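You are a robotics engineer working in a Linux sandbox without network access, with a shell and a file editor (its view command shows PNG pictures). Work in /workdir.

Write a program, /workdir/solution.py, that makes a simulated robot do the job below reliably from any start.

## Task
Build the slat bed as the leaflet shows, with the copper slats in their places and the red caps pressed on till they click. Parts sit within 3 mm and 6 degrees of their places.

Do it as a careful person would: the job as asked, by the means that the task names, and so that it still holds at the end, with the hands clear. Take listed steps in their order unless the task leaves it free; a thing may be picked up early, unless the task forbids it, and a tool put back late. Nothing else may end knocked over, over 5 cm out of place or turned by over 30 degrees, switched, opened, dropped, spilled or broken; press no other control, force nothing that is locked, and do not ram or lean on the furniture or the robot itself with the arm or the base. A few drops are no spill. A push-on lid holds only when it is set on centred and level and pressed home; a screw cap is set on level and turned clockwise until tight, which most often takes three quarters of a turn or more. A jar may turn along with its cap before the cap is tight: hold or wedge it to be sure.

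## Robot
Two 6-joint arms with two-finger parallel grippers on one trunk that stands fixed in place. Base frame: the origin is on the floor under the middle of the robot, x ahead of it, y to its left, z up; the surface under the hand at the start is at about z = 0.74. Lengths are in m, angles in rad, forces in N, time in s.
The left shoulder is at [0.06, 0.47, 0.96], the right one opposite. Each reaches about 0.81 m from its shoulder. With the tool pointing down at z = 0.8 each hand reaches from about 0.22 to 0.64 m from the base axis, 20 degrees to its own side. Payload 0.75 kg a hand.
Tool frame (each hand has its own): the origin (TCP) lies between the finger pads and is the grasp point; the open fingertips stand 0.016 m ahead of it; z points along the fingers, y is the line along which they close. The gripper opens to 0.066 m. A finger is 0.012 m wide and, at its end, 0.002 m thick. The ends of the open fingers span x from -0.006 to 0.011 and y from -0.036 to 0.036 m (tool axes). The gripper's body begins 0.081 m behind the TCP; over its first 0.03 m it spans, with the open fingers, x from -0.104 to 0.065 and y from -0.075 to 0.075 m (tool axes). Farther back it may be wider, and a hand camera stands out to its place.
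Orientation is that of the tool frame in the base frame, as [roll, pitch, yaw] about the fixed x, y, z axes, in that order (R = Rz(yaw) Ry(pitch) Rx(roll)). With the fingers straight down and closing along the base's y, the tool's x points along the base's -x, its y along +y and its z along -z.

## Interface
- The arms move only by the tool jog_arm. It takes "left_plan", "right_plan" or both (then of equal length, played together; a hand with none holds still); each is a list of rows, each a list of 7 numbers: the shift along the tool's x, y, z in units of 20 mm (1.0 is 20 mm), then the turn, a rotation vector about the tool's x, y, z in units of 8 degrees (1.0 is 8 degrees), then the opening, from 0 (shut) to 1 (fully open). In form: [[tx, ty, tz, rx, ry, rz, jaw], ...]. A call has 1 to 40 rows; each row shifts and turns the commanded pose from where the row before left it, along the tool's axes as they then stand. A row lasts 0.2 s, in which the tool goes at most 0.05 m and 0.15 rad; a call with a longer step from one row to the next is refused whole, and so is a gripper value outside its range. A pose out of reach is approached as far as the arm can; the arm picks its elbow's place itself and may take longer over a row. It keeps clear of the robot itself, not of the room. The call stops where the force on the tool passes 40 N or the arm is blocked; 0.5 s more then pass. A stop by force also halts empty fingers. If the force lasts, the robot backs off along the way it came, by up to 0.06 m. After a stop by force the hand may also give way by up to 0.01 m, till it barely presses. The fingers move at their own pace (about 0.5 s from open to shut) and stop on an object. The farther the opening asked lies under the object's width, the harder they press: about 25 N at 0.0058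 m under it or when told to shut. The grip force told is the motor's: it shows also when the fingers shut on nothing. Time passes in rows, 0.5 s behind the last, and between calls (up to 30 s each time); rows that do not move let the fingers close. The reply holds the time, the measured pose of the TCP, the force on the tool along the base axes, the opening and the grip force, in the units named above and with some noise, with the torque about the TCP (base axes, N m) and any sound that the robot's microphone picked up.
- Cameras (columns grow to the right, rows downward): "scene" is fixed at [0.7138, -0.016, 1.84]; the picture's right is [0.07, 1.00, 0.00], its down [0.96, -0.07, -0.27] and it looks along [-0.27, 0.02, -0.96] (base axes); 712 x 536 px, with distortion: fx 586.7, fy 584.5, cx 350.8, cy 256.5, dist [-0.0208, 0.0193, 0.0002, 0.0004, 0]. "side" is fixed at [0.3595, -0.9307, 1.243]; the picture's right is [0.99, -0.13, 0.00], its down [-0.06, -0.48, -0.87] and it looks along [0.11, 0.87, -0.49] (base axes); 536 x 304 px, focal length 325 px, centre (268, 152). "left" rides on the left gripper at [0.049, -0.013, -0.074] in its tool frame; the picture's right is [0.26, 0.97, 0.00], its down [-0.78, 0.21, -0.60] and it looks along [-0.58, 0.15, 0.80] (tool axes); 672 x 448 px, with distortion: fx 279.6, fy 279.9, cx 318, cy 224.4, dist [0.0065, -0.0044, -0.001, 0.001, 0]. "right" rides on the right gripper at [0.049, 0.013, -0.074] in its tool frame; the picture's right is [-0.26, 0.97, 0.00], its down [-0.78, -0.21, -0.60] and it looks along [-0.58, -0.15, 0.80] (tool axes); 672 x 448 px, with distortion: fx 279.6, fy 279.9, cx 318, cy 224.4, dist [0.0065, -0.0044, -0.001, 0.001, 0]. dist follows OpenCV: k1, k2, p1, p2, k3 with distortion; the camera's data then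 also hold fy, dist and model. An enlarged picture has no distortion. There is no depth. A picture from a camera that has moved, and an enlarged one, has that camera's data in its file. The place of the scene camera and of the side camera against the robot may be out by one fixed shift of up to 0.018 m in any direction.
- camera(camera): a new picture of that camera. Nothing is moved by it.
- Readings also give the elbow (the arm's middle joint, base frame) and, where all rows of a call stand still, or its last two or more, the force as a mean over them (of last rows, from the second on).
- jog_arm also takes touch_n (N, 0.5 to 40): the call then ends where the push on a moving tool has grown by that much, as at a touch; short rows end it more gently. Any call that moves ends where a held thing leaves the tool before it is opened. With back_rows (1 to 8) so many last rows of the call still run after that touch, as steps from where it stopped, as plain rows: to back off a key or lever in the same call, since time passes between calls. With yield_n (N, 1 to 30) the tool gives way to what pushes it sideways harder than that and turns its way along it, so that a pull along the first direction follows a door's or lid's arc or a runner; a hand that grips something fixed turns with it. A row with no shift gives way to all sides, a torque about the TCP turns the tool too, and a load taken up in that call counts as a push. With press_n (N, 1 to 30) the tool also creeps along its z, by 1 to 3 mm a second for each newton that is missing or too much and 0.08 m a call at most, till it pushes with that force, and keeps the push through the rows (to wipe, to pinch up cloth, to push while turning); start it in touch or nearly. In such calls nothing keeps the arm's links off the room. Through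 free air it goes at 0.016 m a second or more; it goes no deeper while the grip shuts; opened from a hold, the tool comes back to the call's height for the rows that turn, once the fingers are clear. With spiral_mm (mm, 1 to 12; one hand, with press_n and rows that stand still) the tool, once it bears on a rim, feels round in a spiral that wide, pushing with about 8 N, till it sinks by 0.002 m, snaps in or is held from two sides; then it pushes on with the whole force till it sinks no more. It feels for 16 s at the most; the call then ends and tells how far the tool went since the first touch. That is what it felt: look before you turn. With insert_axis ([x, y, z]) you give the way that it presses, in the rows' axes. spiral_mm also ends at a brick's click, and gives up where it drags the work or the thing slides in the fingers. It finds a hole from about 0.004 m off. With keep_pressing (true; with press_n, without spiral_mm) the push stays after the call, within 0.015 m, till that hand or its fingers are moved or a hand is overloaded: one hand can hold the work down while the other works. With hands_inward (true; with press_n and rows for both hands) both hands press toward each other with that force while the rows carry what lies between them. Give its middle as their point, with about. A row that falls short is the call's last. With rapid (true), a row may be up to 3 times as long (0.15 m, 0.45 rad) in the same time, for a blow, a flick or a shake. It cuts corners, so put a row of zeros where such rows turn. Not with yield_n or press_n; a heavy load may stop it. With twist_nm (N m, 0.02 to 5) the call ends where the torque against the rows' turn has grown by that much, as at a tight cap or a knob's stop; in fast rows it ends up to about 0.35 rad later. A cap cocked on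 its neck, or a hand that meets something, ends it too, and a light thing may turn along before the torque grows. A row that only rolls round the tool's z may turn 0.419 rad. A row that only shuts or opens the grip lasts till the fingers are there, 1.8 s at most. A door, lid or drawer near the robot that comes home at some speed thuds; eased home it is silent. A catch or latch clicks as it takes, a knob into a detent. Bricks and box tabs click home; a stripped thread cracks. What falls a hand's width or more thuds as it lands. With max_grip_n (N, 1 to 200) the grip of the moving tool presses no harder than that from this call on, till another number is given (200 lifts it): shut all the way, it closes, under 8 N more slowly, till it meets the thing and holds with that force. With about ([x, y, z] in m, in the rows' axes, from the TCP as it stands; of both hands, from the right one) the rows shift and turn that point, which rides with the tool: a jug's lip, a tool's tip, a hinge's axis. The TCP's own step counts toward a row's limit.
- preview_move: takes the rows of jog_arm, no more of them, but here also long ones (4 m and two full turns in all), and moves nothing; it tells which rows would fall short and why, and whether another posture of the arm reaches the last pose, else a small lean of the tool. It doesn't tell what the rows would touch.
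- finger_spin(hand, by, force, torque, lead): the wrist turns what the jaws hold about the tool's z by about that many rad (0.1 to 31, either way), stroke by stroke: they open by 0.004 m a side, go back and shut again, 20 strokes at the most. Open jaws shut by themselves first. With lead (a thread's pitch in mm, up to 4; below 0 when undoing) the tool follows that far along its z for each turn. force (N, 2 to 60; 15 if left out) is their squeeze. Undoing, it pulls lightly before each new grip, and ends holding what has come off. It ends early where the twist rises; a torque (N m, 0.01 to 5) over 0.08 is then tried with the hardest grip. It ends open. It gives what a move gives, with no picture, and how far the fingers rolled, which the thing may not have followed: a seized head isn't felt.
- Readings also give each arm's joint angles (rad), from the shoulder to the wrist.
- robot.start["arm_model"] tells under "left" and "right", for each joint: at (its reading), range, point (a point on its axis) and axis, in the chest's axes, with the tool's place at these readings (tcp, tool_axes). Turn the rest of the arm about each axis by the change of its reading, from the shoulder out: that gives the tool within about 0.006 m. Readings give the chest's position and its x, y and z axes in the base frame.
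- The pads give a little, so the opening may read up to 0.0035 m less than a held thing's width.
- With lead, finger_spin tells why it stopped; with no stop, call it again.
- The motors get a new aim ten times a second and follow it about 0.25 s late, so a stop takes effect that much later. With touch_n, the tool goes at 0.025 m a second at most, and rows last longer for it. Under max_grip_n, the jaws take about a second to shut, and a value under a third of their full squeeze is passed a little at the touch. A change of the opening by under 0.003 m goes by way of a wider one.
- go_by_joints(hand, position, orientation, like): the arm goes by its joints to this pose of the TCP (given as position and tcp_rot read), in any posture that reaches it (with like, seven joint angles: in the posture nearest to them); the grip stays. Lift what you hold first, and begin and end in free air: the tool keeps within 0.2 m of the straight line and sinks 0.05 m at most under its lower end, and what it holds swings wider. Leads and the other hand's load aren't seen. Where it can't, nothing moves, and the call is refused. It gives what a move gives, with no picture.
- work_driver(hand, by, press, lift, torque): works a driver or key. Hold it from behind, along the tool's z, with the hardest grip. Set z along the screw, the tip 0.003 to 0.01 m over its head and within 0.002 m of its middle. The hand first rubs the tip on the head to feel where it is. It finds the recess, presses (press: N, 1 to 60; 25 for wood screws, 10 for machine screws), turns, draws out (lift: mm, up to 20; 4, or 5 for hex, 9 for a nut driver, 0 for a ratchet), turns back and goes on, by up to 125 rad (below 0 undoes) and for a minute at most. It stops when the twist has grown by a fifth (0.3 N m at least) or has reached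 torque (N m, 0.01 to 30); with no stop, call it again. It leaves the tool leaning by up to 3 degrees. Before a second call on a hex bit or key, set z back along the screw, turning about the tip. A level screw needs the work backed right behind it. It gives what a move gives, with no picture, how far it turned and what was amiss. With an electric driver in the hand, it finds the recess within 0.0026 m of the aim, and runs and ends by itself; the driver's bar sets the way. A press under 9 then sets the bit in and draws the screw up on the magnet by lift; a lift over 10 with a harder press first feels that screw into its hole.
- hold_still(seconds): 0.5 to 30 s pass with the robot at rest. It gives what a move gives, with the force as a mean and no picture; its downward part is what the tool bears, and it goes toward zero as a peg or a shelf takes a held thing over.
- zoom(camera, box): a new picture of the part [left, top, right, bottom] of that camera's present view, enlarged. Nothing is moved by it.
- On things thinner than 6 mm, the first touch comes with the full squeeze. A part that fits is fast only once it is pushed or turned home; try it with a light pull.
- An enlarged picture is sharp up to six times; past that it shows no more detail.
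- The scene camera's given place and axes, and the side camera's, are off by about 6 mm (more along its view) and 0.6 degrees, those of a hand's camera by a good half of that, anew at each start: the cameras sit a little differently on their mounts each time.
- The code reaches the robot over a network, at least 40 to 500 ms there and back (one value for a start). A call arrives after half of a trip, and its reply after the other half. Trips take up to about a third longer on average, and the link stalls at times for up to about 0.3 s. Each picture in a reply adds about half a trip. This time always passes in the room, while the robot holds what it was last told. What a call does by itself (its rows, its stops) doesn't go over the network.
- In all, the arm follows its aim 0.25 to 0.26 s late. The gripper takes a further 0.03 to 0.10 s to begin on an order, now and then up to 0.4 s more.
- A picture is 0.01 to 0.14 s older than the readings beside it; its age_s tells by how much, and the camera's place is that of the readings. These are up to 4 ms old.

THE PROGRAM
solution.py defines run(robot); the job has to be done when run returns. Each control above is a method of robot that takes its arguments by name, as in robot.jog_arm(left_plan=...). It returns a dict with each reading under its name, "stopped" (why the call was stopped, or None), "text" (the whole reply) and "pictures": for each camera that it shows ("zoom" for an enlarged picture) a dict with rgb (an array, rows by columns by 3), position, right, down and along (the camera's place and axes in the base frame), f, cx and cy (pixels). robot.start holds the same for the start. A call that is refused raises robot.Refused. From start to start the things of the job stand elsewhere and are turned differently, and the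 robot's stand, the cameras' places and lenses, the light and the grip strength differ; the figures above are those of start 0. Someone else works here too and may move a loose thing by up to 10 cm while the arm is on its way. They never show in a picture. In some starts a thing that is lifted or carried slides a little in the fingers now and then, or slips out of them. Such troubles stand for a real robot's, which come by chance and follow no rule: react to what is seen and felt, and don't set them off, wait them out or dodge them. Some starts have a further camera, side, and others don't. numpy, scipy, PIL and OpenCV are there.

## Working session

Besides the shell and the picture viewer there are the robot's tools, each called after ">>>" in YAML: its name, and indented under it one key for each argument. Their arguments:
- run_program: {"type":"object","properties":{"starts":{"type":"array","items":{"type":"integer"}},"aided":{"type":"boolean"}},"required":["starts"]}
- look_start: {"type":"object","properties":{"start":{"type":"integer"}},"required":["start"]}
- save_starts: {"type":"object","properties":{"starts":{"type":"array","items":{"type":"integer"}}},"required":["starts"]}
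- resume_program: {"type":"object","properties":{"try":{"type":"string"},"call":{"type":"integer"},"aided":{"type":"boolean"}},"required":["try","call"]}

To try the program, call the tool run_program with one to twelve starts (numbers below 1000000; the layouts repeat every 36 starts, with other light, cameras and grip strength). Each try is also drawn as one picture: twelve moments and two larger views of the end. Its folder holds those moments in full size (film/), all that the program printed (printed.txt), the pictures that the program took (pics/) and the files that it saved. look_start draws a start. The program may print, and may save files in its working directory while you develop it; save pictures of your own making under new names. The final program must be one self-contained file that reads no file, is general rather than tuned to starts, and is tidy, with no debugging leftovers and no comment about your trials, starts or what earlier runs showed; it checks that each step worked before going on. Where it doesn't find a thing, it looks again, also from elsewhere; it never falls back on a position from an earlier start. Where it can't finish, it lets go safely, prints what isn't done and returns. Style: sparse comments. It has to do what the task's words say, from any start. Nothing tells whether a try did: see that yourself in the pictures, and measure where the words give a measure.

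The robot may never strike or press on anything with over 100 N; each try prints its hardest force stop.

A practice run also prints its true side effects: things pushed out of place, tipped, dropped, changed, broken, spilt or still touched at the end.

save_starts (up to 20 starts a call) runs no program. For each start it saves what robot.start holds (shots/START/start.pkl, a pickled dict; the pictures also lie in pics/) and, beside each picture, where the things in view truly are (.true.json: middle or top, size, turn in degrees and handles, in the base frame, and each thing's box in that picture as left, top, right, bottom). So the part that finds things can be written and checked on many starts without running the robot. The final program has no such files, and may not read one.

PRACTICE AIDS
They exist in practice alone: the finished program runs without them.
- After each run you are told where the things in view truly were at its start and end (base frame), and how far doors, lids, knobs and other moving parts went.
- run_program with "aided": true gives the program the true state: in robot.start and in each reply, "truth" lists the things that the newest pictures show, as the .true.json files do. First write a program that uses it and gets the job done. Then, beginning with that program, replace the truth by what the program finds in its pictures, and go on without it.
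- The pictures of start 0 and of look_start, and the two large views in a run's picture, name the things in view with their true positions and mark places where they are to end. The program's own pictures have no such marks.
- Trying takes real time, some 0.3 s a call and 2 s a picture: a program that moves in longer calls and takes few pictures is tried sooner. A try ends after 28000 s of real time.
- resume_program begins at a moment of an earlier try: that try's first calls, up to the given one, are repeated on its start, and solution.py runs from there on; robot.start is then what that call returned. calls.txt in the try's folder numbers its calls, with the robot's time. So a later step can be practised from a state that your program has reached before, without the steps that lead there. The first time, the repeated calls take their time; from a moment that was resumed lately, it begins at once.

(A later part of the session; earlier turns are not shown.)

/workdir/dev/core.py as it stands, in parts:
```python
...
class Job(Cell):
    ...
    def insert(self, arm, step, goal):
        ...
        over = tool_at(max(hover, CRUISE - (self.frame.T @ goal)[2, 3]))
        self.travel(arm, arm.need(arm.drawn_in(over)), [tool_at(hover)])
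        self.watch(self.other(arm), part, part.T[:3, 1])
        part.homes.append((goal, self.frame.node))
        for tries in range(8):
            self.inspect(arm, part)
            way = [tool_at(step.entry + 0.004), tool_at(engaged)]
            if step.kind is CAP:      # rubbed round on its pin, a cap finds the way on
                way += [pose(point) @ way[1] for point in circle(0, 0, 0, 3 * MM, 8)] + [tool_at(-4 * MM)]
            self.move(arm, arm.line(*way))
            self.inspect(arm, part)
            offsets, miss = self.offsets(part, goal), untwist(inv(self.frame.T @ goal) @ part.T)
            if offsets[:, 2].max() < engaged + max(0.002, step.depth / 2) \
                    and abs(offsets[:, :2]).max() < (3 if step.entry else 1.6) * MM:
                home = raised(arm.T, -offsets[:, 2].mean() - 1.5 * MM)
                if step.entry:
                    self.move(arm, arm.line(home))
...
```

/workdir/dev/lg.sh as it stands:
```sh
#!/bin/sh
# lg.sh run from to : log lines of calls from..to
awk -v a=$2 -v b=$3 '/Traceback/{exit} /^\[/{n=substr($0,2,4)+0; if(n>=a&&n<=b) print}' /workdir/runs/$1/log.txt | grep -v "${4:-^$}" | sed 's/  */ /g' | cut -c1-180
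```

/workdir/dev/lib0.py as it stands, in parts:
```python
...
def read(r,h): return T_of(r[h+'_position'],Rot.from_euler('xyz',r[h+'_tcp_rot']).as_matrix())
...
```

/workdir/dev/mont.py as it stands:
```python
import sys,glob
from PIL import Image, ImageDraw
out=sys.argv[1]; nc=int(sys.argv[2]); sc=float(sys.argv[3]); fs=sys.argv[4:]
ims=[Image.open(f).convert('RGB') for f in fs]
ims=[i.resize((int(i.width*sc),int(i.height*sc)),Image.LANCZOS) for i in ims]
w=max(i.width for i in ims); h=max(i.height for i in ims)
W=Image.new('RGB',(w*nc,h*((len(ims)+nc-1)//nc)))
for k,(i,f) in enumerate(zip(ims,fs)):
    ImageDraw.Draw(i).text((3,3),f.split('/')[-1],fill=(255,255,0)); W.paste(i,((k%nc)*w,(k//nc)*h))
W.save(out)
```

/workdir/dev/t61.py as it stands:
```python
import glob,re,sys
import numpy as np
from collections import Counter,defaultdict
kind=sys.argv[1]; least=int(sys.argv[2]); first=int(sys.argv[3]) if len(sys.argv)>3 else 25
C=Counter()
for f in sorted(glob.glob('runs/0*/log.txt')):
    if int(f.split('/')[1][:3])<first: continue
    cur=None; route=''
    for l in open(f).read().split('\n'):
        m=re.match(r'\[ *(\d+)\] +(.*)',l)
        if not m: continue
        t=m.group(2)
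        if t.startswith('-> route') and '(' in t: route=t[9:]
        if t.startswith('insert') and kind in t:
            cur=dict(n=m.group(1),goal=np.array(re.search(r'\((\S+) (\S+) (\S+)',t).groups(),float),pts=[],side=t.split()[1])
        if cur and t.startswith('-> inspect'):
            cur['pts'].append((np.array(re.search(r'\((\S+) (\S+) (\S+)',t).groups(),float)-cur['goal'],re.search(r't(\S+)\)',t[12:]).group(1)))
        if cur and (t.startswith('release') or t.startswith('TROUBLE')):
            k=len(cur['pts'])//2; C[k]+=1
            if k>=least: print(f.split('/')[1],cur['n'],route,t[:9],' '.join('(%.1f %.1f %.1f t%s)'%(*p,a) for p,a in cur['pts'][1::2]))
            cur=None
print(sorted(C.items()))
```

>>> run_program:
  starts: [207,76,80,84,40,215]
  aided: true

```text
start 207: the program ran to its end; ended at 582 s after 226 calls; force stops 0; side effects: none; picture: runs/036_start207/film.png
truly, at the start (base frame, m): slat frame middle [0.538, -0.05, 0.773], turned -88.0 degrees; slag pan middle [0.565, -0.448, 0.755], turned 0.0 degrees; slat comb middle [0.511, -0.259, 0.768], turned 0.0 degrees; slat comb middle [0.511, -0.289, 0.768], turned 0.0 degrees; steel slat middle [0.488, 0.288, 0.769], turned 3.0 degrees; steel slat middle [0.489, 0.262, 0.769], turned 3.0 degrees; copper slat middle [0.483, 0.392, 0.769], turned 3.0 degrees; steel slat middle [0.49, 0.236, 0.769], turned 3.0 degrees; copper slat middle [0.484, 0.366, 0.769], turned 3.0 degrees; copper slat middle [0.486, 0.34, 0.769], turned 3.0 degrees; steel slat middle [0.492, 0.21, 0.769], turned 3.0 degrees; copper slat middle [0.487, 0.314, 0.769], turned 3.0 degrees; steel slat middle [0.493, 0.184, 0.769], turned 3.0 degrees; steel slat middle [0.494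, 0.158, 0.769], turned 3.0 degrees; fence middle [0.512, -0.332, 0.763], turned 0.0 degrees; fence middle [0.512, -0.377, 0.763], turned 0.0 degrees
truly, at the end (base frame, m): slat frame middle [0.378, -0.042, 0.773], turned -88.0 degrees; slag pan middle [0.565, -0.448, 0.755], turned 0.0 degrees; slat comb middle [0.511, -0.259, 0.768], turned 0.0 degrees; slat comb middle [0.511, -0.289, 0.768], turned 0.0 degrees; steel slat middle [0.488, 0.288, 0.769], turned 3.0 degrees; steel slat middle [0.489, 0.262, 0.769], turned 3.0 degrees; copper slat middle [0.483, 0.392, 0.769], turned 3.0 degrees; steel slat middle [0.49, 0.236, 0.769], turned 3.0 degrees; copper slat middle [0.484, 0.366, 0.769], turned 3.0 degrees; copper slat middle [0.486, 0.34, 0.769], turned 3.0 degrees; steel slat middle [0.492, 0.21, 0.769], turned 3.0 degrees; copper slat middle [0.487, 0.314, 0.769], turned 3.0 degrees; steel slat middle [0.493, 0.184, 0.769], turned 3.0 degrees; steel slat middle [0.494, 0.158, 0.769], turned 3.0 degrees; fence middle [0.512, -0.332, 0.763], turned 0.0 degrees; fence middle [0.512, -0.377, 0.763], turned 0.0 degrees
calls 226 sim 582s real 536s todo 0

start 76: the program ran to its end; ended at 694 s after 268 calls; force stops 0; side effects: none; picture: runs/036_start76/film.png
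truly, at the start (base frame, m): slat frame middle [0.563, 0.027, 0.773], turned 170.0 degrees; slag pan middle [0.66, -0.342, 0.755], turned 12.0 degrees; slat comb middle [0.571, -0.166, 0.768], turned 12.0 degrees; slat comb middle [0.577, -0.195, 0.768], turned 12.0 degrees; steel slat middle [0.569, 0.388, 0.769], turned -19.0 degrees; steel slat middle [0.56, 0.363, 0.769], turned -19.0 degrees; copper slat middle [0.602, 0.487, 0.769], turned -19.0 degrees; steel slat middle [0.552, 0.339, 0.769], turned -19.0 degrees; copper slat middle [0.593, 0.462, 0.769], turned -19.0 degrees; copper slat middle [0.585, 0.437, 0.769], turned -19.0 degrees; steel slat middle [0.544, 0.314, 0.769], turned -19.0 degrees; copper slat middle [0.577, 0.413, 0.769], turned -19.0 degrees; steel slat middle [0.536, 0.289, 0.769], turned -19.0 degrees; steel slat middle [0.527, 0.265, 0.769], turned -19.0 degrees; fence middle [0.585, -0.237, 0.763], turned 12.0 degrees; fence middle [0.594, -0.281, 0.763], turned 12.0 degrees
truly, at the end (base frame, m): slat frame middle [0.433, 0.025, 0.771], turned 180.0 degrees; slag pan middle [0.66, -0.342, 0.755], turned 12.0 degrees; slat comb middle [0.571, -0.166, 0.768], turned 12.0 degrees; slat comb middle [0.577, -0.195, 0.768], turned 12.0 degrees; steel slat middle [0.569, 0.388, 0.769], turned -19.0 degrees; steel slat middle [0.56, 0.363, 0.769], turned -19.0 degrees; copper slat middle [0.602, 0.487, 0.769], turned -19.0 degrees; steel slat middle [0.552, 0.339, 0.769], turned -19.0 degrees; copper slat middle [0.593, 0.462, 0.769], turned -19.0 degrees; copper slat middle [0.585, 0.437, 0.769], turned -19.0 degrees; steel slat middle [0.544, 0.314, 0.769], turned -19.0 degrees; copper slat middle [0.577, 0.413, 0.769], turned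 -19.0 degrees; steel slat middle [0.536, 0.289, 0.769], turned -19.0 degrees; steel slat middle [0.527, 0.265, 0.769], turned -19.0 degrees; fence middle [0.585, -0.237, 0.763], turned 12.0 degrees; fence middle [0.594, -0.281, 0.763], turned 12.0 degrees
[180] T: the fingers missed the cap
calls 268 sim 693s real 629s todo 0

start 80: the program ran to its end; ended at 594 s after 236 calls; force stops 0; side effects: none; picture: runs/036_start80/film.png
truly, at the start (base frame, m): slat frame middle [0.573, 0.019, 0.773], turned -10.0 degrees; slag pan middle [0.606, -0.394, 0.755], turned -1.0 degrees; slat comb middle [0.558, -0.203, 0.768], turned -1.0 degrees; slat comb middle [0.557, -0.233, 0.768], turned -1.0 degrees; steel slat middle [0.557, 0.323, 0.769], turned -8.0 degrees; steel slat middle [0.554, 0.298, 0.769], turned -8.0 degrees; copper slat middle [0.572, 0.426, 0.769], turned -8.0 degrees; steel slat middle [0.55, 0.272, 0.769], turned -8.0 degrees; copper slat middle [0.568, 0.401, 0.769], turned -8.0 degrees; copper slat middle [0.564, 0.375, 0.769], turned -8.0 degrees; steel slat middle [0.546, 0.246, 0.769], turned -8.0 degrees; copper slat middle [0.561, 0.349, 0.769], turned -8.0 degrees; steel slat middle [0.543, 0.22, 0.769], turned -8.0 degrees; steel slat middle [0.539, 0.195, 0.769], turned -8.0 degrees; fence middle [0.556, -0.276, 0.763], turned -1.0 degrees; fence middle [0.555, -0.321, 0.763], turned -1.0 degrees
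truly, at the end (base frame, m): slat frame middle [0.412, 0.019, 0.771], turned -1.0 degrees; slag pan middle [0.606, -0.394, 0.755], turned -1.0 degrees; slat comb middle [0.558, -0.203, 0.768], turned -1.0 degrees; slat comb middle [0.557, -0.233, 0.768], turned -1.0 degrees; steel slat middle [0.557, 0.323, 0.769], turned -8.0 degrees; steel slat middle [0.554, 0.298, 0.769], turned -8.0 degrees; copper slat middle [0.572, 0.426, 0.769], turned -8.0 degrees; steel slat middle [0.55, 0.272, 0.769], turned -8.0 degrees; copper slat middle [0.568, 0.401, 0.769], turned -8.0 degrees; copper slat middle [0.564, 0.375, 0.769], turned -8.0 degrees; steel slat middle [0.546, 0.246, 0.769], turned -8.0 degrees; copper slat middle [0.561, 0.349, 0.769], turned -8.0 degrees; steel slat middle [0.543, 0.22, 0.769], turned -8.0 degrees; steel slat middle [0.539, 0.195, 0.769], turned -8.0 degrees; fence middle [0.556, -0.276, 0.763], turned -1.0 degrees; fence middle [0.555, -0.321, 0.763], turned -1.0 degrees
[177] T: the cap does not sit right
calls 236 sim 594s real 534s todo 0

start 84: the program ran to its end; ended at 604 s after 246 calls; force stops 0; side effects: none; picture: runs/036_start84/film.png
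truly, at the start (base frame, m): slat frame middle [0.558, -0.03, 0.773], turned -171.0 degrees; slag pan middle [0.628, -0.441, 0.755], turned 2.0 degrees; slat comb middle [0.571, -0.253, 0.768], turned 2.0 degrees; slat comb middle [0.572, -0.283, 0.768], turned 2.0 degrees; steel slat middle [0.616, 0.293, 0.769], turned 2.0 degrees; steel slat middle [0.617, 0.267, 0.769], turned 2.0 degrees; copper slat middle [0.613, 0.397, 0.769], turned 2.0 degrees; steel slat middle [0.618, 0.241, 0.769], turned 2.0 degrees; copper slat middle [0.614, 0.371, 0.769], turned 2.0 degrees; copper slat middle [0.614, 0.345, 0.769], turned 2.0 degrees; steel slat middle [0.618, 0.215, 0.769], turned 2.0 degrees; copper slat middle [0.615, 0.319, 0.769], turned 2.0 degrees; steel slat middle [0.619, 0.189, 0.769], turned 2.0 degrees; steel slat middle [0.62, 0.163, 0.769], turned 2.0 degrees; fence middle [0.573, -0.326, 0.763], turned 2.0 degrees; fence middle [0.574, -0.371, 0.763], turned 2.0 degrees
truly, at the end (base frame, m): slat frame middle [0.443, 0.007, 0.771], turned -172.0 degrees; slag pan middle [0.628, -0.441, 0.755], turned 2.0 degrees; slat comb middle [0.571, -0.253, 0.768], turned 2.0 degrees; slat comb middle [0.572, -0.283, 0.768], turned 2.0 degrees; steel slat middle [0.616, 0.293, 0.769], turned 2.0 degrees; steel slat middle [0.617, 0.267, 0.769], turned 2.0 degrees; copper slat middle [0.613, 0.397, 0.769], turned 2.0 degrees; steel slat middle [0.618, 0.241, 0.769], turned 2.0 degrees; copper slat middle [0.614, 0.371, 0.769], turned 2.0 degrees; copper slat middle [0.614, 0.345, 0.769], turned 2.0 degrees; steel slat middle [0.618, 0.215, 0.769], turned 2.0 degrees; copper slat middle [0.615, 0.319, 0.769], turned 2.0 degrees; steel slat middle [0.619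, 0.189, 0.769], turned 2.0 degrees; steel slat middle [0.62, 0.163, 0.769], turned 2.0 degrees; fence middle [0.573, -0.326, 0.763], turned 2.0 degrees; fence middle [0.574, -0.371, 0.763], turned 2.0 degrees
calls 246 sim 604s real 559s todo 0

start 40: the program ran to its end; ended at 640 s after 238 calls; force stops 0; side effects: none; picture: runs/036_start40/film.png
truly, at the start (base frame, m): slat frame middle [0.563, 0.027, 0.773], turned 170.0 degrees; slag pan middle [0.66, -0.342, 0.755], turned 12.0 degrees; slat comb middle [0.571, -0.166, 0.768], turned 12.0 degrees; slat comb middle [0.577, -0.195, 0.768], turned 12.0 degrees; steel slat middle [0.569, 0.388, 0.769], turned -19.0 degrees; steel slat middle [0.56, 0.363, 0.769], turned -19.0 degrees; copper slat middle [0.602, 0.487, 0.769], turned -19.0 degrees; steel slat middle [0.552, 0.339, 0.769], turned -19.0 degrees; copper slat middle [0.593, 0.462, 0.769], turned -19.0 degrees; copper slat middle [0.585, 0.437, 0.769], turned -19.0 degrees; steel slat middle [0.544, 0.314, 0.769], turned -19.0 degrees; copper slat middle [0.577, 0.413, 0.769], turned -19.0 degrees; steel slat middle [0.536, 0.289, 0.769], turned -19.0 degrees; steel slat middle [0.527, 0.265, 0.769], turned -19.0 degrees; fence middle [0.585, -0.237, 0.763], turned 12.0 degrees; fence middle [0.594, -0.281, 0.763], turned 12.0 degrees
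truly, at the end (base frame, m): slat frame middle [0.43, 0.024, 0.771], turned 180.0 degrees; slag pan middle [0.66, -0.342, 0.755], turned 12.0 degrees; slat comb middle [0.571, -0.166, 0.768], turned 12.0 degrees; slat comb middle [0.577, -0.195, 0.768], turned 12.0 degrees; steel slat middle [0.569, 0.388, 0.769], turned -19.0 degrees; steel slat middle [0.56, 0.363, 0.769], turned -19.0 degrees; copper slat middle [0.602, 0.487, 0.769], turned -19.0 degrees; steel slat middle [0.552, 0.339, 0.769], turned -19.0 degrees; copper slat middle [0.593, 0.462, 0.769], turned -19.0 degrees; copper slat middle [0.585, 0.437, 0.769], turned -19.0 degrees; steel slat middle [0.544, 0.314, 0.769], turned -19.0 degrees; copper slat middle [0.577, 0.413, 0.769], turned -19.0 degrees; steel slat middle [0.536, 0.289, 0.769], turned -19.0 degrees; steel slat middle [0.527, 0.265, 0.769], turned -19.0 degrees; fence middle [0.585, -0.237, 0.763], turned 12.0 degrees; fence middle [0.594, -0.281, 0.763], turned 12.0 degrees
calls 238 sim 640s real 587s todo 0

start 215: the program ran to its end; ended at 577 s after 228 calls; force stops 0; side effects: none; picture: runs/036_start215/film.png
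truly, at the start (base frame, m): slat frame middle [0.542, -0.11, 0.773], turned -171.0 degrees; slag pan middle [0.587, -0.557, 0.755], turned 0.0 degrees; slat comb middle [0.535, -0.367, 0.768], turned 0.0 degrees; slat comb middle [0.535, -0.397, 0.768], turned 0.0 degrees; steel slat middle [0.455, 0.18, 0.769], turned 5.0 degrees; steel slat middle [0.457, 0.154, 0.769], turned 5.0 degrees; copper slat middle [0.446, 0.284, 0.769], turned 5.0 degrees; steel slat middle [0.459, 0.128, 0.769], turned 5.0 degrees; copper slat middle [0.449, 0.258, 0.769], turned 5.0 degrees; copper slat middle [0.451, 0.232, 0.769], turned 5.0 degrees; steel slat middle [0.461, 0.102, 0.769], turned 5.0 degrees; copper slat middle [0.453, 0.206, 0.769], turned 5.0 degrees; steel slat middle [0.463, 0.076, 0.769], turned 5.0 degrees; steel slat middle [0.465, 0.05, 0.769], turned 5.0 degrees; fence middle [0.535, -0.44, 0.763], turned 0.0 degrees; fence middle [0.496, -0.676, 0.758], turned -10.0 degrees
truly, at the end (base frame, m): slat frame middle [0.475, -0.194, 0.773], turned -172.0 degrees; slag pan middle [0.587, -0.557, 0.755], turned 0.0 degrees; slat comb middle [0.535, -0.367, 0.768], turned 0.0 degrees; slat comb middle [0.535, -0.397, 0.768], turned 0.0 degrees; steel slat middle [0.455, 0.18, 0.769], turned 5.0 degrees; steel slat middle [0.457, 0.154, 0.769], turned 5.0 degrees; copper slat middle [0.446, 0.284, 0.769], turned 5.0 degrees; steel slat middle [0.459, 0.128, 0.769], turned 5.0 degrees; copper slat middle [0.449, 0.258, 0.769], turned 5.0 degrees; copper slat middle [0.451, 0.232, 0.769], turned 5.0 degrees; steel slat middle [0.461, 0.102, 0.769], turned 5.0 degrees; copper slat middle [0.453, 0.206, 0.769], turned 5.0 degrees; steel slat middle [0.463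, 0.076, 0.769], turned 5.0 degrees; steel slat middle [0.465, 0.05, 0.769], turned 5.0 degrees; fence middle [0.535, -0.44, 0.763], turned 0.0 degrees; fence middle [0.496, -0.676, 0.758], turned -10.0 degrees
[202] T: the cap does not sit right
calls 228 sim 577s real 510s todo 0
```

```bash
cd /workdir && python dev/t61.py cap 1 36 | cut -c1-200; grep -h -- '-> fasten' runs/036*/log.txt | sed 's/  */ /g' | cut -c8-70 | tr '\n' ';'
```

```text
036_start207 90 [('right', 'x0 l35 t3', '0.6')] release r (-0.5 0.3 0.2 t1.2)
036_start207 127 [('right', 'x0 l-20 t3', '0.2')] release r (-1.1 0.2 0.2 t1.0)
036_start207 164 [('right', 'x0 l0 t3', '0.0')] release r (0.1 0.1 -0.6 t1.3)
036_start207 195 [('right', 'x0 l0 t3', '0.0')] release r (-0.2 -0.4 -0.6 t6.5)
036_start215 93 [('right', 'x0 l28 t3', '0.3')] release r (0.4 0.4 0.0 t0.4)
036_start215 124 [('right', 'x0 l28 t3', '0.3')] release r (0.6 -0.2 -0.3 t2.6)
036_start215 154 [('right', 'x0 l0 t3', '0.0')] release r (0.5 0.6 0.0 t0.1)
036_start215 184 [('right', 'x0 l-10 t3', '0.0')] release r (-0.2 -0.3 -0.9 t1.0)
036_start40 82 [('right', 'x0 l0 t3', '0.0')] release r (-0.5 0.5 0.0 t8.1)
036_start40 104 [('left', 'x0 l-20 t3', '0.2')] release l (0.6 0.3 0.9 t1.0)
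036_start40 135 [('right', 'x0 l28 t3', '0.3')] release r (0.3 0.1 0.1 t0.1)
036_start40 166 [('right', 'x0 l10 t3', '0.1')] release r (0.0 0.7 0.1 t0.3)
036_start40 204 [('right', 'x0 l-10 t3', '0.0')] release r (1.5 1.0 3.1 t10.1)
036_start76 82 [('right', 'x0 l0 t3', '0.0')] release r (4.6 7.1 6.8 t17.2) (-0.3 0.2 0.3 t0.9)
036_start76 118 [('left', 'x0 l20 t3', '0.2')] release l (0.3 0.2 1.0 t2.8)
036_start76 149 [('right', 'x0 l28 t3', '0.3')] release r (0.5 0.2 -0.1 t0.3)
036_start76 197 [('right', 'x0 l10 t3', '0.2')] release r (0.2 1.0 0.0 t1.1)
036_start76 234 [('right', 'x0 l-10 t3', '0.0')] release r (0.1 0.9 0.1 t0.6)
036_start80 85 [('left', 'x0 l28 t3', '0.3')] release l (0.0 0.2 -1.0 t1.1)
036_start80 116 [('right', 'x0 l20 t3', '0.2')] release r (0.3 -0.1 -0.8 t0.9)
036_start80 147 [('right', 'x0 l-10 t3', '0.1')] release r (0.5 0.7 -0.1 t0.5)
036_start80 202 [('right', 'x0 l0 t3', '0.0')] release r (0.2 0.1 0.1 t0.7)
036_start84 88 [('right', 'x0 l0 t3', '0.0')] release r (0.1 0.5 0.0 t0.9)
036_start84 110 [('left', 'x0 l20 t3', '0.2')] release l (0.9 -0.4 0.1 t1.4)
036_start84 142 [('right', 'x0 l28 t3', '0.4')] release r (-0.4 -0.5 -1.7 t9.2)
036_start84 173 [('right', 'x0 l0 t3', '0.0')] release r (0.1 0.6 0.3 t0.7)
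036_start84 205 [('right', 'x0 l28 t3', '0.3')] release r (4.1 5.0 8.6 t9.5) (0.0 0.3 -0.9 t0.7)
[(1, 25), (2, 2)]
-> fasten (True, array([ 0. , 0.3, -1.3]));-> fasten (True, array([0.6, 0.8, 2.3]));-> fasten (True, array([ 0.1, 0.1, -0.6]));-> fasten (True, array([ 0.3, 0. , -0.9]));-> fasten (True, array([ 0.1, -0.3, -1.1]));-> fasten (True, array([ 0.2, -0.6, -1. ]));-> fasten (True, array([-0.4, -0.1, -1.1]));-> fasten (True, array([-0.1, -0.2, -1.1]));-> fasten (True, array([ 0.1, 0.5, -0.8]));-> fasten (True, array([ 0. , -0.3, -1. ]));-> fasten (True, array([0.1, 0.3, 0.9]));-> fasten (True, array([-0.3, -0.5, -1.1]));-> fasten (True, array([ 0.2, 0.5, -0.9]));-> fasten (True, array([ 0. , -0.4, -1. ]));-> fasten (True, array([ 0.3, -0.1, 1.7]));-> fasten (True, array([-0.3, -0.5, -0.9]));-> fasten (True, array([ 0.2, 0.4, -0.8]));-> fasten (True, array([ 0.4, -0.3, -1. ]));-> fasten (True, array([-0.1, 0.3, -1.3]));-> fasten (True, array([-0.3, -0.4, -0.7]));-> fasten (True, array([ 0.3, 0.2, -1. ]));-> fasten (True, array([ 0.2, -0.4, -1. ]));-> fasten (True, array([-0.2, -0. , -1. ]));-> fasten (True, array([-0.3, -0.3, -0.9]));
```

```bash
cd /workdir && grep -- '-> fasten' runs/03[356]*/log.txt | sed 's/  */ /g' | awk '{s=$0; sub(/.*array\(\[/,"",s); gsub(/[\])]/,"",s); n=split(s,a,","); if (a[3]+0>-0.4) print $0}'; sh dev/lg.sh 036_start207 132 156 'hol' | cut -c1-150
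```

```text
runs/033_start129/log.txt:[ 567] -> fasten (True, array([ 0.4, 0.1, -0.3]))
runs/033_start51/log.txt:[ 529] -> fasten (True, array([-0.1, 0.9, 0.3]))
runs/033_start51/log.txt:[ 595] -> fasten (True, array([-0.7, -0.4, 0.3]))
runs/033_start64/log.txt:[ 609] -> fasten (True, array([ 0.2, -0.3, -0.3]))
runs/033_start76/log.txt:[ 662] -> fasten (True, array([ 0.6, -0.4, 0.4]))
runs/033_start76/log.txt:[ 697] -> fasten (True, array([1. , 0.1, 1.9]))
runs/035_start184/log.txt:[ 619] -> fasten (True, array([0.5, 0.1, 0.6]))
runs/035_start207/log.txt:[ 537] -> fasten (True, array([-0.2, 0.1, 0.2]))
runs/036_start207/log.txt:[ 160] -> fasten (True, array([0.6, 0.8, 2.3]))
runs/036_start40/log.txt:[ 199] -> fasten (True, array([0.1, 0.3, 0.9]))
runs/036_start76/log.txt:[ 229] -> fasten (True, array([ 0.3, -0.1, 1.7]))
[ 132] . jog l n2 F[5.8 0. 0.3] o65.7 err [ 0.4 -0.3 1. ]
[ 132] inspect right cap
[ 134] fit 0134_123 left f1064 cap:0.66/28 fr:0.72/525 z2=2 d [-0.2 -0.6 -0.2] (301.3 98.3 817.8 | -148.4 t2.1) 0.2s
[ 136] fit 0136_124 right f280 cap:0.66/27 fr:0.63/100 z2=2 d [-0.1 0.2 0.1] (301.1 98.6 817.3 | -148.3 t1.7) 0.1s
[ 136] -> inspect (-144.3 -75.7 77.1 | -60.0 t1.6) doubt 0.25
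[ 137] . jog r n26 F[ -5.9 -16.3 5.7] o14.5 err [ 0.4 -1.2 4.1]
[ 137] inspect right cap
[ 139] fit 0139_125 left f1078 cap:0.61/29 fr:0.72/465 z2=2 d [-0.6 -0.5 0.1] (301.0 97.9 796.8 | -148.4 t1.5) 0.2s
[ 141] fit 0141_126 right f280 cap:0.63/27 fr:0.64/110 z2=2 d [0.1 0.4 0.1] (301.1 98.4 796.8 | -148.4 t1.1) 0.0s
[ 141] -> inspect (-144.1 -75.8 56.7 | -60.1 t1.0) doubt 0.20
[ 142] . jog r n3 F[ -8.2 -17.9 4.2] o14.5 err [-0.1 -0.1 1.8]
[ 142] miss [-0.1 -0.1 1.8] [0.2 1.8]
[ 142] release right 
[ 143] . jog r n4 F[ -3.5 -12.3 1.9] o25.7 
[ 144] . jog r n10 F[ 0.1 0.2 -5.5] o25.7 err [ 0.8 0.2 -0.7]
[ 145] . jog r n4 F[ 1.5 5.8 -2.8] o66.0 
[ 145] inspect right cap
[ 146] fit 0146_127 left f1077 cap:0.72/50 fr:0.73/602 z2=3 d [ 0.1 -2.9 -0.6] (301.1 95.4 796.3 | -148.6 t1.9) 0.2s
[ 147] fit 0147_128 right f280 cap:0.78/38 fr:0.70/147 z2=4 d [-0.1 1.3 0.5] (301.0 96.7 796.8 | -148.5 t1.5) 0.0s
[ 147] -> inspect (-142.5 -75.9 56.7 | -60.2 t1.4) doubt 0.29
[ 147] fasten cap cap
[ 147] press cap cap
[ 148] . jog r n40 F[ 9.3 -4.6 0.8] o66.0 
[ 149] . jog r n25 F[ 0.7 -6.2 0.6] o66.0 err [ 0.8 -0.8 -0.2]
[ 150] . jog l n23 F[-4.8 7. -1.8] o0.0 err [0.3 0.7 0.5]
[ 151] . jog l n11 F[ 1.4 -1.4 3.6] o0.0 err [-0.6 -0.5 1.7]
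[ 152] . jog l n5 F[ 0.1 0.7 11.3] o0.0 heard: snap
[ 152] miss [-1.2 0.7 -2.2] [1.4 2.2]
[ 153] . jog l n5 F[-2.6 3.6 17.6] o0.0 
[ 153] miss [-1.1 0.7 -2.2] [1.3 2.2]
[ 154] . jog l n5 F[-1.4 2. 24.3] o0.0 
[ 155] . jog l n5 F[ 2.5 -2.6 6. ] o0.0 
[ 156] . jog l n12 F[ 0.4 0.4 -5.1] o0.0 err [-0.2 -1.2 0.4]
```

```bash
cd /workdir && sh dev/lg.sh 036_start207 157 160 'hol' | cut -c1-150;  sh dev/lg.sh 033_start76 690 697 'hol' | cut -c1-150; python dev/mont.py /tmp/m.png 3 0.72 runs/036_start207/f/015[89]*.jpg runs/036_start207/f/0160*.jpg runs/033_start76/f/069[5-7]*.jpg
```

```text
[ 157] . jog l n4 F[ 0. 2.1 -3.5] o65.9 
[ 157] inspect left cap
[ 158] fit 0158_129 right f280 cap:0.00/0 fr:0.00/0 z2=0 d [0. 0. 0.] (301.0 96.7 796.8 | -148.5 t1.5) 0.0s
[ 159] fit 0159_130 left f280 cap:0.69/38 fr:0.68/240 z2=1 d [ 0.9 -0. 2.1] (301.8 96.7 798.9 | -148.4 t1.1) 0.1s
[ 160] fit 0160_131 scene f3903 cap:0.00/0 fr:0.84/153 z2=0 d [ 0. 0. -0.] (301.8 96.7 798.9 | -148.4 t1.1) 0.1s
[ 160] -> inspect (-142.4 -75.2 58.8 | -60.1 t1.0) doubt 0.53
[ 160] -> fasten (True, array([0.6, 0.8, 2.3]))
[ 160] fit cap
[ 160] route cap (461.4 -184.1 796.5 | -88.3 t0.1)
[ 160] -> route [('right', 'x0 l0 t3', '0.0')]
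[ 160] take right cap (0.0 0.0 0.0 | 0.0 t0.0) 
[ 160] poise right cap (3.0 -0.0 19.5 | -180.0 t0.0)
[ 690] . jog l n5 F[ 3.3 -5.7 18.5] o0.0 
[ 690] miss [ 0.4 -0.7 -0.7] [0.8 0.7]
[ 691] . jog l n5 F[ 0.7 -3.3 22. ] o0.0 
[ 692] . jog l n5 F[-3.6 5.6 1.6] o0.0 
[ 693] . jog l n12 F[ 0.3 0.1 -4. ] o0.0 err [ 0.3 -0.1 -0.2]
[ 694] . jog l n4 F[ 2.1 -2.3 -4.2] o65.9 
[ 694] inspect left cap
[ 695] fit 0695_372 right f280 cap:0.00/0 fr:0.00/0 co:0.00/0 co:0.00/0 fe:0.00/0 fe:0.00/0 z2=0 d [0. 0. 0.] (284.9 99.6 794.8 | 59.7 t2.2) 0.0s
[ 696] fit 0696_373 left f280 cap:0.64/40 fr:0.68/217 co:0.70/61 co:0.54/93 fe:0.77/149 fe:0.85/78 z2=2 d [ 1. -0.2 1.4] (285.9 99.4 796.3 | 59.7 t1.1
[ 697] fit 0697_374 scene f4363 cap:0.00/0 fr:0.73/86 co:0.63/2 co:0.79/9 fe:0.89/11 fe:0.89/74 z2=1 d [-0. -0. -0.] (285.9 99.4 796.2 | 59.7 t1.1) 0.
[ 697] -> inspect (-142.0 76.1 58.4 | 60.0 t0.9) doubt 0.45
[ 697] -> fasten (True, array([1. , 0.1, 1.9]))
[ 697] fit cap
[ 697] route cap (284.0 -52.6 794.2 | -0.4 t0.5)
[ 697] -> route [('right', 'x0 l-10 t3', '0.0')]
[ 697] take right cap (0.0 0.0 0.0 | 120.0 t0.0) 
[ 697] poise right cap (-2.3 4.1 19.8 | -60.0 t10.0)
```

View /tmp/m.png

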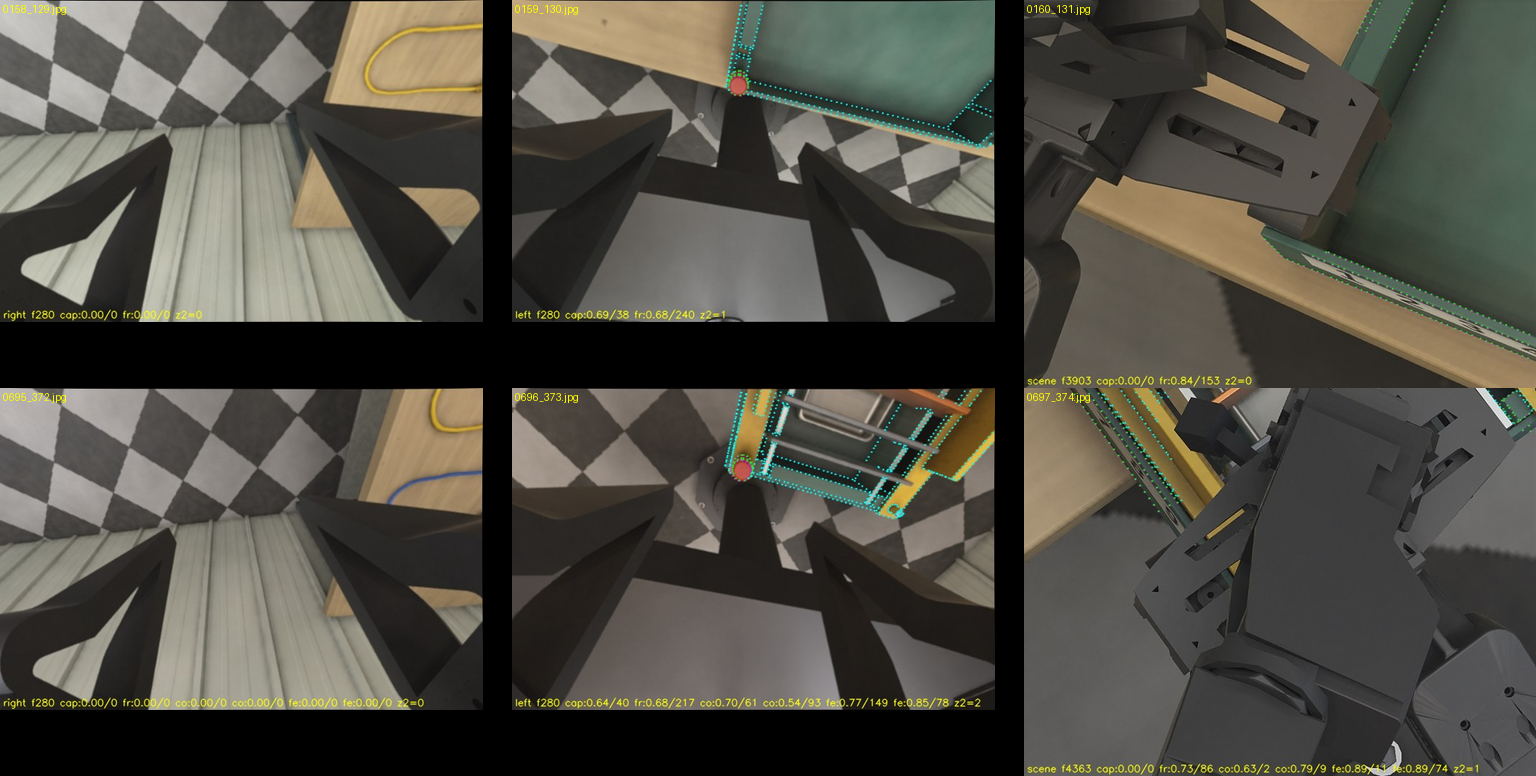

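```bash
cd /workdir && sed -i 's/+ \[tool_at(-4 \* MM)\]/+ [tool_at(-3 * MM)]/' src/e_job.py && sh dev/build.sh && awk 'length>120 {print FILENAME":"FNR": "$0}' src/*.py; python -m pyflakes dev/core.py 2>&1 | head; python - <<'E'
import ast,re,collections
s=open('/workdir/dev/core.py').read(); t=ast.parse(s)
names=[n.name for n in ast.walk(t) if isinstance(n,(ast.FunctionDef,ast.ClassDef))]
names+=[x.id for n in t.body if isinstance(n,ast.Assign) for y in n.targets for x in ast.walk(y) if isinstance(x,ast.Name)]
names+=[a.asname or a.name for n in t.body if isinstance(n,(ast.Import,ast.ImportFrom)) for a in n.names]
names+=[x.attr for x in ast.walk(t) if isinstance(x,ast.Attribute) and isinstance(x.ctx,ast.Store)]
print([n for n in set(names) if len(re.findall(r'\b'+n+r'\b',s))<2])
for f in ast.walk(t):
    if isinstance(f,ast.FunctionDef):
        st={x.id for x in ast.walk(f) if isinstance(x,ast.Name) and isinstance(x.ctx,ast.Store)}|{a.arg for a in f.args.args}
        ld={x.id for x in ast.walk(f) if isinstance(x,ast.Name) and isinstance(x.ctx,ast.Load)}
        if st-ld-{'_','self'}: print(f.name,st-ld-{'_','self'})
E
sed -n 1,94p src/c_arm.py
```

```text
src/b_vision.py:337:         probes = np.c_[p[order], probes * np.where(probes[:, ::2] @ last[:3, 0] < 0, -1, 1)[:, None] ** np.tile((1, 0), 3)]
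src/e_job.py:261:                    for arm in self.arms for a in starts[arm] for b in ends[arm] if a.grip is b.grip and goal is not None]
src/e_job.py:275:                         return [Leg(giver, inv(part.T) @ first.at, meeting), Leg(taker, flat(0, 0, 0, np.pi * turn), last)]
src/e_job.py:385:             seen = (abs(local[:, :2]) < local[:, 2:] * (1.0, 0.7)).all(1) & ~hidden(camera[:3, 3], marks, solid + own[:1])
src/e_job.py:651:             + 5 * abs(moves[:, 2]) + 30 * np.maximum(0, self.edge - near_side) + 100 * (centres[:, 0] < self.edge + 0.06)
src/e_job.py:699:             self.send({arm: arm.lead([arm.need(between(targets[arm], shift @ targets[arm], share)) for share in eased(5)])
src/e_job.py:800:             if not self.match(self.shoot(focus=self.around(thing)), [thing] + self.contents(thing), [(thing.node, ROUGH)]):
python3.13: No module named pyflakes
[]


# ---------------------------------------------------------------- arms

UPPER_ARM, ELBOW_SET, FOREARM, WRIST_TO_TOOL = 0.3, 0.0596, 0.3, 0.1997
JOINT_LOW = np.array([-2.9, -1.2, 0.42, -2.2, 0.22, -2.95])
JOINT_HIGH = np.array([2.9, 1.195, 2.75, 2.2, 2.1, 2.95])
FLEX = spread(0.6, 0.15)        # what the model of an arm leaves unexplained in any one posture
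JITTER = spread(0.15, 0.06)     # and what it leaves unexplained in any one picture
GIVE = np.array([4, 4.2, 3.8, 8, 8, 8]) * MM      # rad that the joints yield per N m
PAD = np.array([3, 0, 10]) * MM
ROW = np.repeat([0.02, np.radians(8)], 3)
PLATE, COLUMN = (0.131, 0.13, -0.123), 0.115      # the trunk from a shoulder: its plate's corner, an arm's foot
SLIGHT = np.array([0.6, 1.5, 1.5, 1.5, 1.5, 1.5]) * MM      # joint moves that are not worth making


def links(q):
    """Poses of upper arm, forearm and tool, from the shoulder."""
    upper = rot_z(q[0]) @ rot_y(q[1])
    fore = upper @ rot_y(q[2])
    tool = fore @ rot_z(q[3]) @ rot_y(q[4]) @ rot_z(q[5])
    elbow = upper @ (ELBOW_SET, 0, UPPER_ARM)
    return pose(R=upper), pose(elbow, fore), pose(elbow + FOREARM * fore[:, 2] + WRIST_TO_TOOL * tool[:, 2], tool)


def joint_axes(q, base):
    """Twists of the tool (velocity at the world's origin, spin) per turn of each joint."""
    upper, fore, tool = (base @ T for T in links(q))
    spins = np.array([base[:3, 2], upper[:3, 1], fore[:3, 1], fore[:3, 2],
                      fore[:3, :3] @ rot_z(q[3])[:, 1], tool[:3, 2]])
    pivots = [base[:3, 3]] * 2 + [fore[:3, 3]] + [tool[:3, 3] - WRIST_TO_TOOL * tool[:3, 2]] * 3
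    return np.vstack([np.cross(pivots, spins).T, spins.T])


def posture(T):
    """Joint angles, elbow up, for a tool pose given from the shoulder; None out of reach."""
    x, y, z = T[:3, 3] - WRIST_TO_TOOL * T[:3, 2]
    upper, kink = np.hypot(ELBOW_SET, UPPER_ARM), np.arctan2(ELBOW_SET, UPPER_ARM)
    cosine = (x * x + y * y + z * z - upper ** 2 - FOREARM ** 2) / (2 * upper * FOREARM)
    if abs(cosine) > 1:
        return None
    bend, waist = np.arccos(cosine), np.arctan2(y, x)
    lift = np.arctan2(np.hypot(x, y), z) - np.arctan2(FOREARM * np.sin(bend), upper + FOREARM * cosine) - kink
    M = (rot_z(waist) @ rot_y(lift + bend + kink)).T @ T[:3, :3]
    return np.array([waist, lift, bend + kink, np.arctan2(M[1, 2], M[0, 2]), np.arccos(np.clip(M[2, 2], -1, 1)),
                     np.arctan2(M[2, 1], -M[2, 0])])


def trail(q, weight=0):
    """How far the joints end from their aims when they came upward (first row) or downward in angle."""
    out = np.sin(q[1] + 0.2)
    torque = -weight * joint_axes(q, pose(-links(q)[2][:3, 3]))[2]
    return MM * (np.array([[-1.6, 3 + 6 * out, 1.7, -1.5, 1, -1.4], [1.6, 17 + 27 * out, 12, 1.5, 3.8, 1.4]])
                 + torque * [[0, 2.2, 3.8, 8, 8, 0], [0, 6.3, 3.8, 8, 8, 0]])


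def eased(steps):
    return (1 - np.cos(np.pi * np.arange(1, steps + 1) / steps)) / 2


class Joints(Node):
    """The chain from shoulder to tool; its deviations are the errors of the joint readings."""
    q = np.zeros(6)

    @property
    def error(self):
        return self.world.x[self.slots]

    @property
    def local(self):
        return links(self.q + self.error)[2]

    def axes(self):
        return joint_axes(self.q + self.error, self.parent.T)


def camera_pose(picture):
    u, _, vt = np.linalg.svd(np.c_[picture["right"], picture["down"], picture["along"]])
    return pose(picture["position"], u @ vt)


class Arm:
    def __init__(self, world, start, side):
        self.side, self.outward = side, 1 if side == "left" else -1
        self.signs = np.array([-1, 1, 1, -1, 1, -1]) if side == "left" else np.ones(6)
        self.shoulder = np.add(start["chest position"], start["arm_model"][side]["point"][1])
        self.base = Node(world, pose(self.shoulder), spread(6, 0.8))
        self.joints = Joints(world, pose(), np.array([15, 20, 20, 40, 50, 50]) * MM, self.base)
        self.tool = Node(world, pose(), FLEX, self.joints)
        self.pads = Node(world, pose(PAD), spread(0, 0), self.tool)
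        self.joints.q = self.angles(start)
        self.aim_at(self.q)
        mount = inv(pose(self.shoulder) @ links(self.q)[2]) @ camera_pose(start["pictures"][side])
        self.camera = Node(world, mount, spread(3, 0.45), self.tool)
```

```bash
cd /workdir && grep -n '#\|"""' src/b_vision.py | cut -c1-150
```

```text
3:# ---------------------------------------------------------------- estimation
6:    """Deviations of all uncertain poses from their nominal values, with one joint covariance."""
24:    """An uncertain pose in the frame of its parent."""
55:        """Twists in the world (velocity at its origin, spin) per unit of the six deviations."""
68:    """Greatest level standard deviation of points riding on one node, against another."""
91:# ---------------------------------------------------------------- pictures
115:        """Leaves the edges of these bodies out of the edge maps."""
126:        """Edge strength in eight directions, smeared by the radius, on a grid of half that radius."""
149:        """Offsets and weights of the picture's edges along short lines through the pixels."""
165:        """Points on the visible edges of a thing, in its frame, with directions and weights."""
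191:    """Moves the world's estimate until the edges of some things lie on those of one picture."""
224:        """Pixels of the edge points, their normals, and how the pixels move with z."""
240:        """Starting points for the fit, found by a coarse to fine random search."""
306:# ---------------------------------------------------------------- rough search
309:    """Poses near the last known one, at any tilt, in which a long part's edges meet those of several pictures."""
351:    """A picture laid flat on a level above the table."""
372:        """The best places for a rectangle that has edges all round and is filled with the mask."""
419:    """Likely places of a thing on the table, best first."""
```

```bash
cd /workdir && sed -n 330,340p src/b_vision.py
```

```text
    angles[::4, 0] = rng.uniform(-np.pi, np.pi, len(angles[::4]))
    angles[::3, 2] = rng.choice([-np.pi / 2, np.pi / 2], len(angles[::3]))
    R = Rotation.from_euler("ZYX", angles).as_matrix()
    p = np.c_[rng.normal(last[:2, 3], 0.025, (count, 2)), TABLE + abs(R[:, 2]) @ half + rng.exponential(0.02, count)]
    for radius, keep in ((16, 300), (16, 200), (8, 150), (8, 100), (4, 60), (4, 40), (4, 30), (2, 16), (2, 10)):
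        order, best = np.argsort(-value(R, p, radius))[:3000], []
        probes = (R[order] @ np.diag(half)[:, [0, 2]] * 0.7).reshape(-1, 6)
        probes = np.c_[p[order], probes * np.where(probes[:, ::2] @ last[:3, 0] < 0, -1, 1)[:, None] ** np.tile((1, 0), 3)]
        while len(order) and len(best) < keep:
            best.append(order[0])
            far = np.linalg.norm(probes - probes[0], axis=1) > 0.003 + 0.0004 * radius
```

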